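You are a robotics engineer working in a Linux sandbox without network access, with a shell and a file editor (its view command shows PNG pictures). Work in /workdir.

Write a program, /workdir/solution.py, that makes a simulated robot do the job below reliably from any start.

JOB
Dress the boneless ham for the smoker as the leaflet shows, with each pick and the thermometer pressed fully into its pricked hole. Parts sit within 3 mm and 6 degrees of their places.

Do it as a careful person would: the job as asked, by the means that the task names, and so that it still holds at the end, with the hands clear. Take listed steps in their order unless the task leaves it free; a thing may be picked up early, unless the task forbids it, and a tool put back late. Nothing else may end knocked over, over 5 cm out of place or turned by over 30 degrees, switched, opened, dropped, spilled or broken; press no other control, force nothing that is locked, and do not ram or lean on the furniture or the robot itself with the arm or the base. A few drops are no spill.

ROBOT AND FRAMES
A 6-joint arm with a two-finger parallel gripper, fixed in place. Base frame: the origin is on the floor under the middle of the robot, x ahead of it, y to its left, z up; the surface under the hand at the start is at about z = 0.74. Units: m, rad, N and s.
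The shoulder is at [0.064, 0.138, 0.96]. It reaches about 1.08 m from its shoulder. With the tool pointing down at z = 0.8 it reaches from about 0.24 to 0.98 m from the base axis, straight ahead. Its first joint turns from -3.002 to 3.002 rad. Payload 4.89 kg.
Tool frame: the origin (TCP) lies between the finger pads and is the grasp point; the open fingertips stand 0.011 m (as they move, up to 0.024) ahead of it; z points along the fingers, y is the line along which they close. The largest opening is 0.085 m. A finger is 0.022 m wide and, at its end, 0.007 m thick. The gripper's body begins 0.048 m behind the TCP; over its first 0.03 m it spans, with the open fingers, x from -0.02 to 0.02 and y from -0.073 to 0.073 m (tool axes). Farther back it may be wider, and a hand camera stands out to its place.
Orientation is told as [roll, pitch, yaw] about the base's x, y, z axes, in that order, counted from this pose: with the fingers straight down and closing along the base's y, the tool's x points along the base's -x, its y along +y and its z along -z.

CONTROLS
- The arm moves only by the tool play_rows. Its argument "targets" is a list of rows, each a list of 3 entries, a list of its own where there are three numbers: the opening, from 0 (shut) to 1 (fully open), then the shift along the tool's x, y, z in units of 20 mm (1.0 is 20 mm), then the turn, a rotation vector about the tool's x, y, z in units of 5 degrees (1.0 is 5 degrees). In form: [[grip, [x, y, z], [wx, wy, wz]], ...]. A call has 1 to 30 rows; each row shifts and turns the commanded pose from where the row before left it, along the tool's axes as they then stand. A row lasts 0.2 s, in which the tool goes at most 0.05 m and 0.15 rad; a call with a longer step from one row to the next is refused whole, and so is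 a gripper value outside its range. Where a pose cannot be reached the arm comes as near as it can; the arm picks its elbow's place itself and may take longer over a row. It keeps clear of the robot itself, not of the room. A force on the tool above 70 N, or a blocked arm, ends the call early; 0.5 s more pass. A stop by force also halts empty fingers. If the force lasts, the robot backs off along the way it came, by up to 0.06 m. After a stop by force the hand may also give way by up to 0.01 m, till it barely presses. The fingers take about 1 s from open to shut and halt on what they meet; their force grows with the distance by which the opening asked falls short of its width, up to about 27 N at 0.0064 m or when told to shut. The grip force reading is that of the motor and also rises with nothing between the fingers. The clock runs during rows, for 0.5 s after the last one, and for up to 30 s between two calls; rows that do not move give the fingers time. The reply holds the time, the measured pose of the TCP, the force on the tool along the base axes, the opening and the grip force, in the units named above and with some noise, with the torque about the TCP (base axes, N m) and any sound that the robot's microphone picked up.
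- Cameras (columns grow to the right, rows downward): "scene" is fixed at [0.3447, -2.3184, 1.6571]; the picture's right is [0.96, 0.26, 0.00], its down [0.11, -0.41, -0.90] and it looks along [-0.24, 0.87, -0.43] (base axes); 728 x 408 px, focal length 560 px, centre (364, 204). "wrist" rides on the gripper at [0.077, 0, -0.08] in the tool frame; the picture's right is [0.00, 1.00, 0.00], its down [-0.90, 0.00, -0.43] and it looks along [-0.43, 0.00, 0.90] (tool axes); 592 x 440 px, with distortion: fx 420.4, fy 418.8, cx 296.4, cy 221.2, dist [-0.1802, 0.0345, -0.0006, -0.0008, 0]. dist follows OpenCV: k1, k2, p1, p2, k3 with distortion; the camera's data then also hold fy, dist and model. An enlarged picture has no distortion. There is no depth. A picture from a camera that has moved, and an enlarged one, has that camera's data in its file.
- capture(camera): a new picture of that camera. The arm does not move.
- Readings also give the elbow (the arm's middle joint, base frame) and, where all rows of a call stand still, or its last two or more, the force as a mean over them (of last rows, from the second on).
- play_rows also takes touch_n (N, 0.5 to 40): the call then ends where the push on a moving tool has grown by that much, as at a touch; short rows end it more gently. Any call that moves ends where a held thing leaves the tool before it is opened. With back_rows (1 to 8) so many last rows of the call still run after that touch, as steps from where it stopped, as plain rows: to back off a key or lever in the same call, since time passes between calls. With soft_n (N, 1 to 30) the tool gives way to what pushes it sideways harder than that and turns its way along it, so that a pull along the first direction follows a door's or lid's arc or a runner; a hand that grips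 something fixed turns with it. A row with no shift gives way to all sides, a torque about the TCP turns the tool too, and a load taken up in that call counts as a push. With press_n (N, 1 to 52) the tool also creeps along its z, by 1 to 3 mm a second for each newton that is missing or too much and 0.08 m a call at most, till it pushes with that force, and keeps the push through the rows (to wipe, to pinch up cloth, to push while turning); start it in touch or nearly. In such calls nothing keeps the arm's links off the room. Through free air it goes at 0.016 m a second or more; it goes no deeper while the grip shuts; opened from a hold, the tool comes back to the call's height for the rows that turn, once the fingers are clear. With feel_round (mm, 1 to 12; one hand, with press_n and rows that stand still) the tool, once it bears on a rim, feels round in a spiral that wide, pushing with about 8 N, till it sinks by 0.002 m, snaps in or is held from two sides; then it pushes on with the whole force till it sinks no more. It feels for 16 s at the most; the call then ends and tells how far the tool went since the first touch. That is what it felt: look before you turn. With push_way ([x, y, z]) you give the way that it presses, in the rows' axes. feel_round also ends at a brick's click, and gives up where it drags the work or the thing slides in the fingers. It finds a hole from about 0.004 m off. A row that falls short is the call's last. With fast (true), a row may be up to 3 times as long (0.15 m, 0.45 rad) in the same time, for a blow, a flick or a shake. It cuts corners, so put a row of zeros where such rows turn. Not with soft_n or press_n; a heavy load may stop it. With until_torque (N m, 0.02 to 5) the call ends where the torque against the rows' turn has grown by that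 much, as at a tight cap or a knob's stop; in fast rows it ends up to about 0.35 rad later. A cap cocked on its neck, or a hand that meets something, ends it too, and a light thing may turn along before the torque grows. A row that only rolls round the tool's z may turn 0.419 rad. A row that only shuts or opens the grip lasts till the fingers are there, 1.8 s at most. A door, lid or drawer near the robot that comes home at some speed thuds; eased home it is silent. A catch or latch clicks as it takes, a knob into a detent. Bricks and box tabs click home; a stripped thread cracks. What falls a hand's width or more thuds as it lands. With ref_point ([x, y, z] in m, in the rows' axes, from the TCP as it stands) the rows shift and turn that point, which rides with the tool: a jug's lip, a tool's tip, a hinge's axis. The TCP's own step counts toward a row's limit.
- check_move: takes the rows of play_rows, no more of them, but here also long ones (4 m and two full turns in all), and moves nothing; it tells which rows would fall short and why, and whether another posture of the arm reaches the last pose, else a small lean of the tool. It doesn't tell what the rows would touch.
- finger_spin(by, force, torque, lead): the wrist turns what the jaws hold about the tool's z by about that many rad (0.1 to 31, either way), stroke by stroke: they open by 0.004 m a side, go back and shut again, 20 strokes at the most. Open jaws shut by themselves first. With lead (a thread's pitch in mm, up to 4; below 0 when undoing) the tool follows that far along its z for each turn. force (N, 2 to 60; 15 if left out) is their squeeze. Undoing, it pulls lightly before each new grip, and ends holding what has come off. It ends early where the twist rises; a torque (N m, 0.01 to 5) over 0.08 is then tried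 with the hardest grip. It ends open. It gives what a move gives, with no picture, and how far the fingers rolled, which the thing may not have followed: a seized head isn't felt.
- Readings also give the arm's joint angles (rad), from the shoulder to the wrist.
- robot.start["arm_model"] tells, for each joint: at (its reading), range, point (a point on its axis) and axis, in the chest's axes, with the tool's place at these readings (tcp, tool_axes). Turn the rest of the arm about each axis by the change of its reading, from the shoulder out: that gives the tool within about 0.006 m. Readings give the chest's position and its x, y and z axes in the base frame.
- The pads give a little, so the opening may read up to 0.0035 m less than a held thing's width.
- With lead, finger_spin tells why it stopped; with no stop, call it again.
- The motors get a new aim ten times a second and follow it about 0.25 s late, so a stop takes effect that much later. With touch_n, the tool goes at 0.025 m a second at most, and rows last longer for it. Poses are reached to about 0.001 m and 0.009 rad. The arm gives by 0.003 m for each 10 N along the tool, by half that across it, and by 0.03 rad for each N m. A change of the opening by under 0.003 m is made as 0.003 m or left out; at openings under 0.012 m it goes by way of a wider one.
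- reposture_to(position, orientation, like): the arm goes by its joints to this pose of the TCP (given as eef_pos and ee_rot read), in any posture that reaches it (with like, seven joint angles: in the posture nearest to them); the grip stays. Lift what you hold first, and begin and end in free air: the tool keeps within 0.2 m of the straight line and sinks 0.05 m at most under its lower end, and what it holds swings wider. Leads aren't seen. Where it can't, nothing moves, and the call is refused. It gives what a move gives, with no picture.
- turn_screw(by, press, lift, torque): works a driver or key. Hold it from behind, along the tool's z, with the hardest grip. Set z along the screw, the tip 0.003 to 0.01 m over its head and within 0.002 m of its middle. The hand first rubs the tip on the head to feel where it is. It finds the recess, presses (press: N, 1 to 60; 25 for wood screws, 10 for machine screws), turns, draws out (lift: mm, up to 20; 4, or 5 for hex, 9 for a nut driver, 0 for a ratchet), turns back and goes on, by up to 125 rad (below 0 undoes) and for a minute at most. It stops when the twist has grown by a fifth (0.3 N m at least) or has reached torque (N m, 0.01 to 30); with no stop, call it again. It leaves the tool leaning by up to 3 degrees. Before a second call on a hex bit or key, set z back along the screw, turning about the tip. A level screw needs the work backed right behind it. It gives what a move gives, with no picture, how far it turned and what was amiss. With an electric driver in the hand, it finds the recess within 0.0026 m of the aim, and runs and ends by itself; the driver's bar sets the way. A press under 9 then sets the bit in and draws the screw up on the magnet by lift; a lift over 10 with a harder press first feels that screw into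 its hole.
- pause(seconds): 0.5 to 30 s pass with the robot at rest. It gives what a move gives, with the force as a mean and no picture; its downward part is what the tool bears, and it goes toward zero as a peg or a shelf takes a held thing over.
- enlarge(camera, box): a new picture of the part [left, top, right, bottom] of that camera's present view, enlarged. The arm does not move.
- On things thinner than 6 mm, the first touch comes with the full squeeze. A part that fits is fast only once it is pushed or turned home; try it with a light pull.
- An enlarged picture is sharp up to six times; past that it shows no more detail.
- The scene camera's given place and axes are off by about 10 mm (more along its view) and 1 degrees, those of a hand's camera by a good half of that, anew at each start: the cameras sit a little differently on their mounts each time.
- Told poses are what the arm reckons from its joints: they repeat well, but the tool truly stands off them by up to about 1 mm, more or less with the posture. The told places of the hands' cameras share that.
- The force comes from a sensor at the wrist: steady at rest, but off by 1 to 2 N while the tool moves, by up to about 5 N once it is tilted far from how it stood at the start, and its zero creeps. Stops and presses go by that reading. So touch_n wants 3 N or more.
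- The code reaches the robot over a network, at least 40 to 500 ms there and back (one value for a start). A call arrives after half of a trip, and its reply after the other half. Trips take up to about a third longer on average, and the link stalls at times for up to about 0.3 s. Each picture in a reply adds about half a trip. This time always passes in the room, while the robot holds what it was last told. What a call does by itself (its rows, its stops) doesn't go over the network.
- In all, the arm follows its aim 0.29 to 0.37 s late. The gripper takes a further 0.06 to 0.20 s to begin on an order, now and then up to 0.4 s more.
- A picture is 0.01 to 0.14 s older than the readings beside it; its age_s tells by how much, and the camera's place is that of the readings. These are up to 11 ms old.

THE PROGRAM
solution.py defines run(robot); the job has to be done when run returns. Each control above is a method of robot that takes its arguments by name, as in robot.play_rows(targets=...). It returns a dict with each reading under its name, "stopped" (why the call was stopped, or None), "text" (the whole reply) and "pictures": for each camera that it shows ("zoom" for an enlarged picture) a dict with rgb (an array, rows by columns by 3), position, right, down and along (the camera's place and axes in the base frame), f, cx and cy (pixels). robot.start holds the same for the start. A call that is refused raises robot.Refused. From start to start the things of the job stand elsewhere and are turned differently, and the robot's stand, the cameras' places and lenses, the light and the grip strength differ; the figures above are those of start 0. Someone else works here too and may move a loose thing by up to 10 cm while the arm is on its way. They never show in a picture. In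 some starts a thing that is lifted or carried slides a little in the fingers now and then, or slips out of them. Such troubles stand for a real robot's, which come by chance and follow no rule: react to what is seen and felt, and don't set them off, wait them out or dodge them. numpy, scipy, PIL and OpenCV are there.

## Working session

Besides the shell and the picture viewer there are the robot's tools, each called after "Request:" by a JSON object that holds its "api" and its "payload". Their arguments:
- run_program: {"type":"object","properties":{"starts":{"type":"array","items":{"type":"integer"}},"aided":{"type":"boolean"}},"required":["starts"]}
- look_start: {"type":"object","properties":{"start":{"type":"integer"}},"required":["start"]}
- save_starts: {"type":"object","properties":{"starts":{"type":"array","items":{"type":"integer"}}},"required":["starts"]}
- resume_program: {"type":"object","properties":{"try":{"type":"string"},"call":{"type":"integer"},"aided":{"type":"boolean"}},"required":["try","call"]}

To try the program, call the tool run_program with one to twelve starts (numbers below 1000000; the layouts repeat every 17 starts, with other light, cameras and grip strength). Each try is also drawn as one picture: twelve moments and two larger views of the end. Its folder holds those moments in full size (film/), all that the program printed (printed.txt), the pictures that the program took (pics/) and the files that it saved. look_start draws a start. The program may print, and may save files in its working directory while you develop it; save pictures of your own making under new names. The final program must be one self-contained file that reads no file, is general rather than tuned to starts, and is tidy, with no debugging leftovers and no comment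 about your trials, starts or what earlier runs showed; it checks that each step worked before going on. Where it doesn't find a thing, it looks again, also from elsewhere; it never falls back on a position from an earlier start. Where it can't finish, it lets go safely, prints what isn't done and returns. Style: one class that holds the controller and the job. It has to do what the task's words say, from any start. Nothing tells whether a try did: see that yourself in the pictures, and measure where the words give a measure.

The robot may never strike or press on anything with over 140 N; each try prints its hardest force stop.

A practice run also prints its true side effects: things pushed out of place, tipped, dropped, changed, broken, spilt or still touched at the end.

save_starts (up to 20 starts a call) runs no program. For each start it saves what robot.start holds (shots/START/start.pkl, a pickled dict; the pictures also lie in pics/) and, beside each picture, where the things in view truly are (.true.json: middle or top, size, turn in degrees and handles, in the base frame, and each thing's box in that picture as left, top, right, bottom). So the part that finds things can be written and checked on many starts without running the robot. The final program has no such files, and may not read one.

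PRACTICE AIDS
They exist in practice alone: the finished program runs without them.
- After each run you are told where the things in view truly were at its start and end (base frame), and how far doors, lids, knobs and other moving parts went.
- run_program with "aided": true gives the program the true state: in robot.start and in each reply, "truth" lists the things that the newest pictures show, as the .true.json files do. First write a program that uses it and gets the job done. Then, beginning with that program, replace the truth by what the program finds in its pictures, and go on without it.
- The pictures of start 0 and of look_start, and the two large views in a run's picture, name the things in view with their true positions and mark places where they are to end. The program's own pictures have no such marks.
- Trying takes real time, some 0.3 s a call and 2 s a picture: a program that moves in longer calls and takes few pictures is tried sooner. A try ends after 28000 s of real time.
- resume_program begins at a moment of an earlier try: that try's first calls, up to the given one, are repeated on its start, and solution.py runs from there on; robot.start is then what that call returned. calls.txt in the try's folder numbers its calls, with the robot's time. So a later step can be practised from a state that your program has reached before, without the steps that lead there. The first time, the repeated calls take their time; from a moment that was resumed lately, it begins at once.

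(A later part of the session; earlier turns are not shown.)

View /workdir/tmp/a.png

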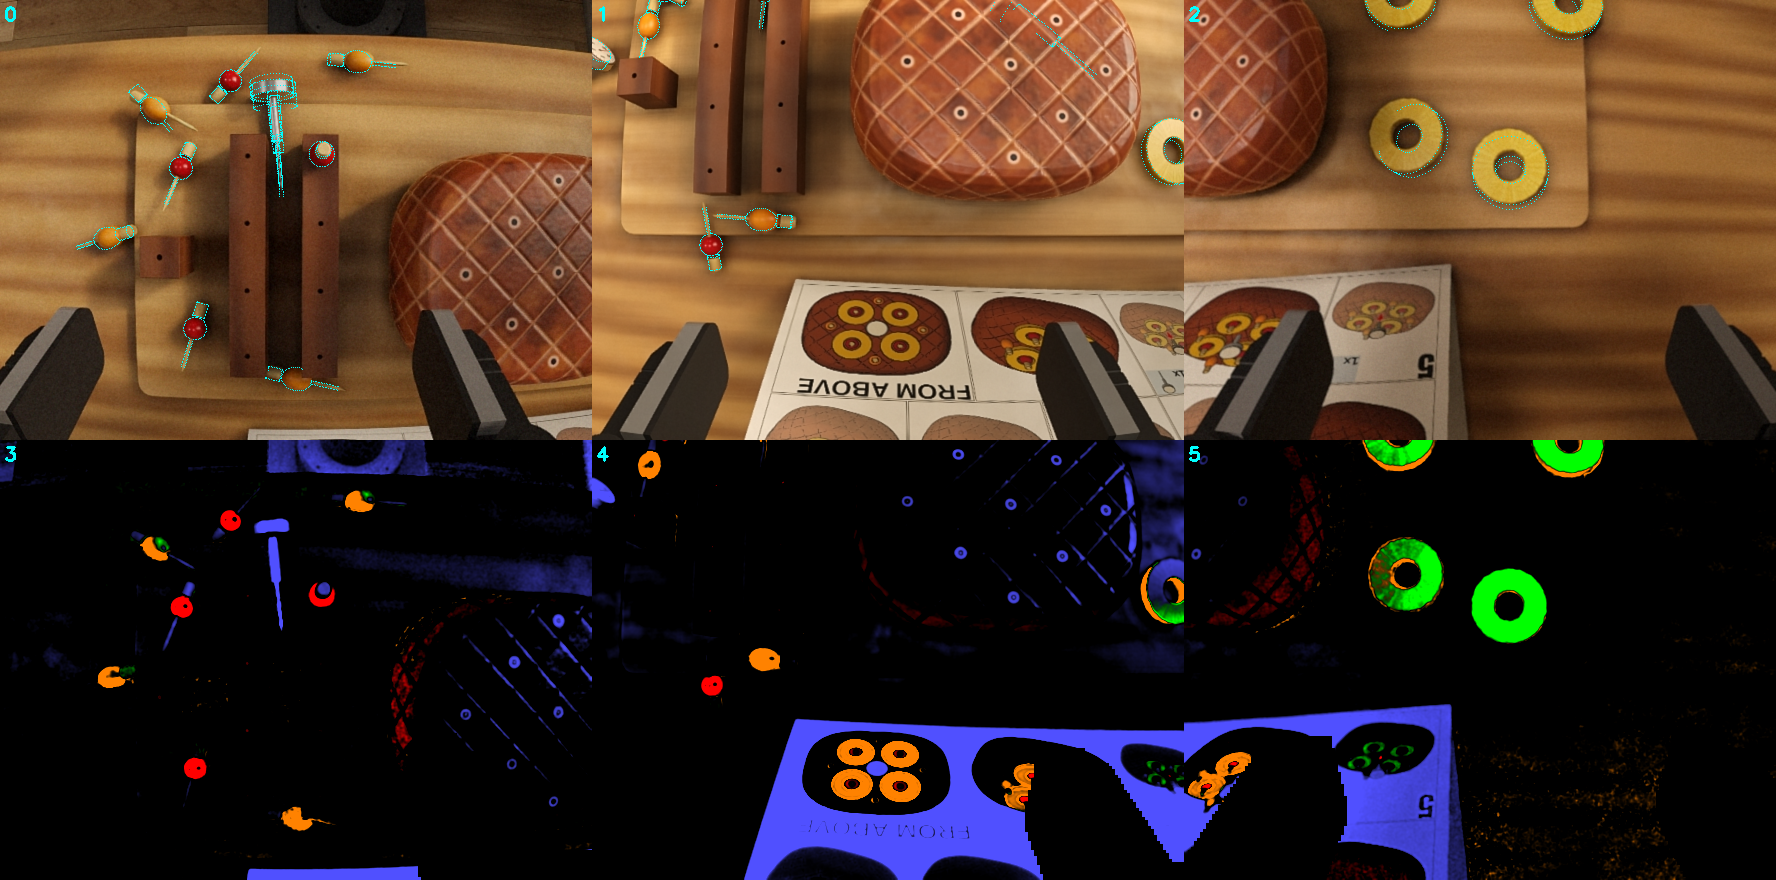

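```bash
cd /workdir; ls; cat base.py; cat src/00_head.py
```

```text
base.py
cal.py
g1.py
g2.py
g3.py
g4.py
m.py
mont.py
pics
runs
shots
solution.py
src
start0
t1.py
t2.py
t3.py
t4.py
tmp
import numpy as np, cv2, time, pickle
from scipy.spatial.transform import Rotation as Rot
R0=np.diag([-1.,1.,-1.])
def rot(v): return Rot.from_rotvec(v).as_matrix()
def Rz(a): return rot([0,0,a])
def Ry(a): return rot([0,a,0])
def Rx(a): return rot([a,0,0])
class B:
    def __init__(s,robot):
        s.r=robot; s.take(robot.start); s.grip=1.0; s.cp=s.p.copy(); s.cR=s.R.copy()
    def take(s,o):
        s.o=o
        if 'eef_pos' in o:
            s.p=np.array(o['eef_pos']); s.R=Rot.from_euler('xyz',o['ee_rot']).as_matrix()@R0
        return o
    def go(s,p,R,v=0.04,w=0.14,**kw):
        p=np.array(p,float)
        rv=Rot.from_matrix(s.R.T@R).as_rotvec()
        n=max(1,int(np.ceil(max(np.linalg.norm(p-s.p)/v,np.linalg.norm(rv)/w))))
        rows=[];Rc=s.R.copy();d=(p-s.p)/n
        for i in range(n):
            rows.append([s.grip,list(Rc.T@d/0.02),list(rv/n/np.radians(5))]); Rc=Rc@rot(rv/n)
        for i in range(0,n,30):
            s.take(s.r.play_rows(targets=rows[i:i+30],**kw))
        return s.o
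    def look(s,cam,yaw,pitch=25.4,roll=0):
        R=Rz(np.radians(yaw))@Ry(np.radians(pitch))@Rx(np.radians(roll))@R0
        s.go(np.array(cam)-R@np.array([0.077,0,-0.08]),R)
        return s.shot()
    def shot(s,box=None):
        s.take(s.r.pause(seconds=0.5))
        o=s.r.capture(camera='wrist') if box is None else s.r.enlarge(camera='wrist',box=box)
        pic=list(o['pictures'].values())[0]
        if not hasattr(s,'log'): s.log=[]
        s.log.append(dict(pic=pic,p=s.p.copy(),R=s.R.copy(),truth=o.get('truth'),q=s.o.get('joint angles'),w=s.o.get('grip_width')))
        return o
    def save(s): pickle.dump(s.log,open('log.pkl','wb'))
"""Dress the ham as the leaflet shows: four pineapple rings round the diagonal holes, a cherry
pick through each, four kumquat picks in the outer holes, then the thermometer in the middle.

Everything is found with the hand camera, which is first calibrated on the ham's pricked holes.
Lengths are in metres, angles in radians.
"""
import itertools
from types import SimpleNamespace as Record

import cv2
import numpy as np
from scipy.optimize import least_squares
from scipy.spatial import ConvexHull
from scipy.spatial.transform import Rotation

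MM = 0.001
DEG = np.pi / 180
EX, EY, UP = np.eye(3)

# The hand: its axes when pointing down, its largest opening and its camera's nominal mount.
TOOL_DOWN = np.diag([-1.0, 1.0, -1.0])
WIDEST = 85 * MM
LENS = np.array([77, 0, -80]) * MM
LENS_TILT = 25.5 * DEG
TABLE_HEIGHT = 0.74

# The ham's holes about the middle of its top, and the leaflet's steps with the holes they use.
HAM_HOLES = np.array([[0, 0, 0], [41.5, 41.5, 0], [-41.5, 41.5, 0], [41.5, -41.5, 0],
                      [-41.5, -41.5, 0], [0, 76, 0], [83, 0, 0], [-83, 0, 0], [0, -76, 0]]) * MM
HAM_TOP = 102 * MM
STEPS = [("ring", (1, 2, 3, 4)), ("cherry", (1, 2, 3, 4)), ("kumquat", (5, 6, 7, 8)),
         ("thermometer", (0,))]

# The carving board with its two racks and its block (x, y and z spans, z from the table).
BOARD_BOXES = np.array([[[-380, 380], [-150, 150], [-30, 12]], [[179, 211], [-109, 109], [-30, 52]],
                        [[244, 276], [-109, 109], [-30, 52]], [[317, 353], [-18, 18], [-30, 66]]]) * MM
RACK_HOLES = np.array([[x, y, 52] for x in (195, 260) for y in (-90, -30, 30, 90)]
                      + [[335, 0, 66]]) * MM

# Parts as solids round an axis that runs from the head (fruit, dial) to the point:
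# (form, from, to, radius, bore).
SHAPES = {kind: [(form, *(MM * np.array(size))) for form, *size in pieces] for kind, pieces in {
    "ring": [("rod", -6, 6, 35, 14)],
    "cherry": [("ball", -11, 11, 11, 0), ("rod", -25.3, -12, 6, 0), ("spike", 10, 46, 1.7, 0)],
    "kumquat": [("ball", -14.7, 14.7, 11, 0), ("rod", -29.3, -16, 6, 0), ("spike", 14, 50, 1.7, 0)],
    "thermometer": [("rod", -5.5, 6, 21, 0), ("rod", 6, 50, 5, 0), ("spike", 50, 100, 1.7, 0)],
}.items()}


def unit(v):
    return v / np.maximum(np.linalg.norm(v, axis=-1, keepdims=True), 1e-12)


def turn(vector):
    return Rotation.from_rotvec(vector).as_matrix()


def angle_between(a, b):
    return float(np.arccos(np.clip(a @ b, -1, 1)))


def heading(yaw, dip=0.0):
    """Unit vectors with this bearing that point this far below the level."""
    yaw, dip = np.broadcast_arrays(yaw, dip)
    return np.stack([np.cos(yaw) * np.cos(dip), np.sin(yaw) * np.cos(dip), -np.sin(dip)], -1)


def across(axis):
    """Two unit vectors square to the axis and to each other; the first is level if it can be."""
    first = unit(np.cross(axis, UP if abs(axis[2]) < 0.99 else EX))
    return first, np.cross(axis, first)


def hand_axes(yaw, pitch=0.0):
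    return turn(UP * yaw) @ turn(EY * pitch) @ TOOL_DOWN


def box_corners(spans):
    return np.array(list(itertools.product(*spans)), float)


def hull_planes(points):
    return np.unique(ConvexHull(points).equations.round(7), axis=0).astype(np.float32)


def gap_to(planes, points):
    """How far points are outside a convex solid, at least (below zero: inside)."""
    return (points @ planes[:, :3].T + planes[:, 3]).max(-1)


def ray_entry(planes, origin, rays):
    """Where rays enter a convex solid, in multiples of their length; infinite where they miss."""
    rate = rays @ planes[:, :3].T
    rate[np.abs(rate) < 1e-9] = 1e-9
    meet = -(planes[:, :3] @ origin + planes[:, 3]).astype(np.float32) / rate
    near = np.where(rate < 0, meet, -np.inf).max(-1)
    far = np.where(rate > 0, meet, np.inf).min(-1)
    return np.where((near < far) & (near > 0), near, np.inf)


def finger_reach(opening):
    """How far the fingertips stand ahead of the TCP; they swing on links of 57.5 mm."""
    return np.sqrt((57.5 * MM) ** 2 - (opening / 2 - 5.7 * MM) ** 2) - 33 * MM


def hand_blocks(opening):
    """The hand as eight-cornered blocks in tool axes: pads first, then fingers, links and body."""
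    half, tip = opening / 2 / MM, finger_reach(opening) / MM
    knuckle = (61 + 0.1 * half, -66 - 0.55 * half)

    def prism(depth, quad):
        return np.array([[x, y, z] for x in (-depth, depth) for y, z in quad])

    one_side = [prism(11, [(half, tip - 38), (half, tip), (half + 6.8, tip - 38), (half + 6.8, tip)]),
                prism(10, [(half + 6, tip - 38), (half + 6, tip - 6), (half + 12.7, tip - 38),
                           (half + 12, tip - 6)]),
                prism(13.5, [(half + 1, tip - 50), (half + 1, tip - 37), (half + 31, tip - 55),
                             (half + 27, tip - 43)]),
                prism(17, [(7, -80), (half + 1, tip - 48), knuckle, (half + 31, tip - 53)])]
    blocks = [block * [1, side, 1] for block in one_side for side in (1, -1)]
    blocks += [prism(20, [(-43, -105), (-22, -49), (43, -105), (22, -49)]),
               box_corners([(-36, 36), (-36, 36), (-190, -103)]),
               box_corners([(-54, -31), (-14, 14), (-121, -83)]),
               np.array([[x, y, z] for y in (-14, 14)
                         for x, z in [(37, -118), (86, -80), (37, -126), (100, -108)]]),
               np.array([[x, y, z] for y in (-14, 14)
                         for x, z in [(63, -92), (86, -80), (74, -116), (100, -104)]])]
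    return [block * MM for block in blocks]


def block_skin(corners, spacing):
    """Points spread over the faces of an eight-cornered block."""
    cube = corners.reshape(2, 2, 2, 3)
    counts = [int(np.linalg.norm(np.diff(cube, axis=k), axis=-1).max() / spacing) + 2 for k in range(3)]
    grid = box_corners([np.linspace(0, 1, n) for n in counts])
    grid = grid[((grid == 0) | (grid == 1)).any(1)]
    share = np.stack([1 - grid, grid], -1)
    return np.einsum("ni,nj,nk,ijkd->nd", share[:, 0], share[:, 1], share[:, 2], cube)


def part_gap(part, points):
    """About how far points are outside a part (below zero: inside)."""
    offset = points - part.at
    along = offset @ part.axis
    out = np.sqrt(np.maximum((offset ** 2).sum(-1) - along ** 2, 0))
    gaps = []
    for form, low, high, radius, bore in SHAPES[part.kind]:
        middle, half = (low + high) / 2, (high - low) / 2
        if form == "ball":
            gaps.append((np.hypot((along - middle) / half, out / radius) - 1) * radius)
        else:
            side = np.maximum(out - radius, bore - out) if bore else out - radius
            gaps.append(np.maximum(side, np.abs(along - middle) - half))
    return np.min(gaps, 0)


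def part_skin(part, spacing=3 * MM):
    """Points spread over a part's surface."""
    first, second = across(part.axis)
    points = []
    for form, low, high, radius, bore in SHAPES[part.kind]:
        for share in np.linspace(-1, 1, int((high - low) / spacing) + 2):
            r = radius * np.sqrt(1 - share ** 2) if form == "ball" else radius
            radii = np.arange(r, bore, -2 * spacing) if abs(share) == 1 and r else [r]
            for r in radii:
                angle = np.linspace(0, 2 * np.pi, int(2 * np.pi * r / spacing) + 1, endpoint=False)[:, None]
                points.append(part.axis * ((low + high) + share * (high - low)) / 2
                              + r * (np.cos(angle) * first + np.sin(angle) * second))
    return part.at + np.vstack(points)


def part_outline(part, eye):
    """Points on the edges that a part shows to this eye, their normals and their pieces' numbers."""
    axis = part.axis
    first, second = across(axis)
    found = []
    for number, (form, low, high, radius, bore) in enumerate(SHAPES[part.kind]):
        if form == "ball":
            stretch = radius * np.eye(3) + ((high - low) / 2 - radius) * np.outer(axis, axis)
            seen_from = np.linalg.solve(stretch, eye - part.at)
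            far = np.linalg.norm(seen_from)
            one, two = across(seen_from / far)
            angle = np.linspace(0, 2 * np.pi, 48, endpoint=False)[:, None]
            limb = seen_from / far ** 2 + np.sqrt(1 - far ** -2) * (np.cos(angle) * one + np.sin(angle) * two)
            found.append((part.at + limb @ stretch, (np.cos(angle) * two - np.sin(angle) * one) @ stretch, number))
            continue
        toward = eye - part.at - axis * ((eye - part.at) @ axis)
        lean = radius / max(np.linalg.norm(toward), 1e-9)
        if lean < 1:
            end = high - 7 * MM if form == "spike" else high - MM
            along = np.arange(low + MM, end, 1.6 * MM)[:, None] * axis
            for side in (1, -1):
                out = lean * unit(toward) + side * np.sqrt(1 - lean ** 2) * np.cross(axis, unit(toward))
                found.append((part.at + along + radius * out, np.tile(axis, (len(along), 1)), number))
        if form == "rod":
            for along, r in itertools.product((low, high), (radius, bore) if bore else (radius,)):
                angle = np.linspace(0, 2 * np.pi, int(12 + r / (0.6 * MM)), endpoint=False)[:, None]
                found.append((part.at + along * axis + r * (np.cos(angle) * first + np.sin(angle) * second),
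                              np.cos(angle) * second - np.sin(angle) * first, number))
    points = np.vstack([f[0] for f in found])
    rays = unit(eye - points)
    normals = unit(np.cross(np.vstack([f[1] for f in found]), rays))
    pieces = np.concatenate([np.full(len(f[0]), f[2]) for f in found])
    steps = np.r_[0.7, 1.5, 2.5, 4:30:2, 30:112:4][:, None, None] * MM
    shown = part_gap(part, points + steps * rays).min(0) > -0.15 * MM
    return points[shown], normals[shown], pieces[shown]


def climb(score, start, spread, rng, count=600, rounds=6):
    """Random search from a start, narrowing round the best tries; gives the best and its score."""
    middle, spread = np.array(start, float), np.array(spread, float)
    for _ in range(rounds):
        tries = middle + spread * rng.standard_normal((count, len(middle)))
        tries[0] = middle
        scores = score(tries)
        order = np.argsort(-scores)[:count // 25]
        middle, spread = tries[order[0]], np.maximum(tries[order].std(0), 0.35 * spread)
    return middle, float(scores[order[0]])


class Trouble(Exception):
    """A step did not go as planned."""


class HamDresser:
    """The controller and the job."""
```

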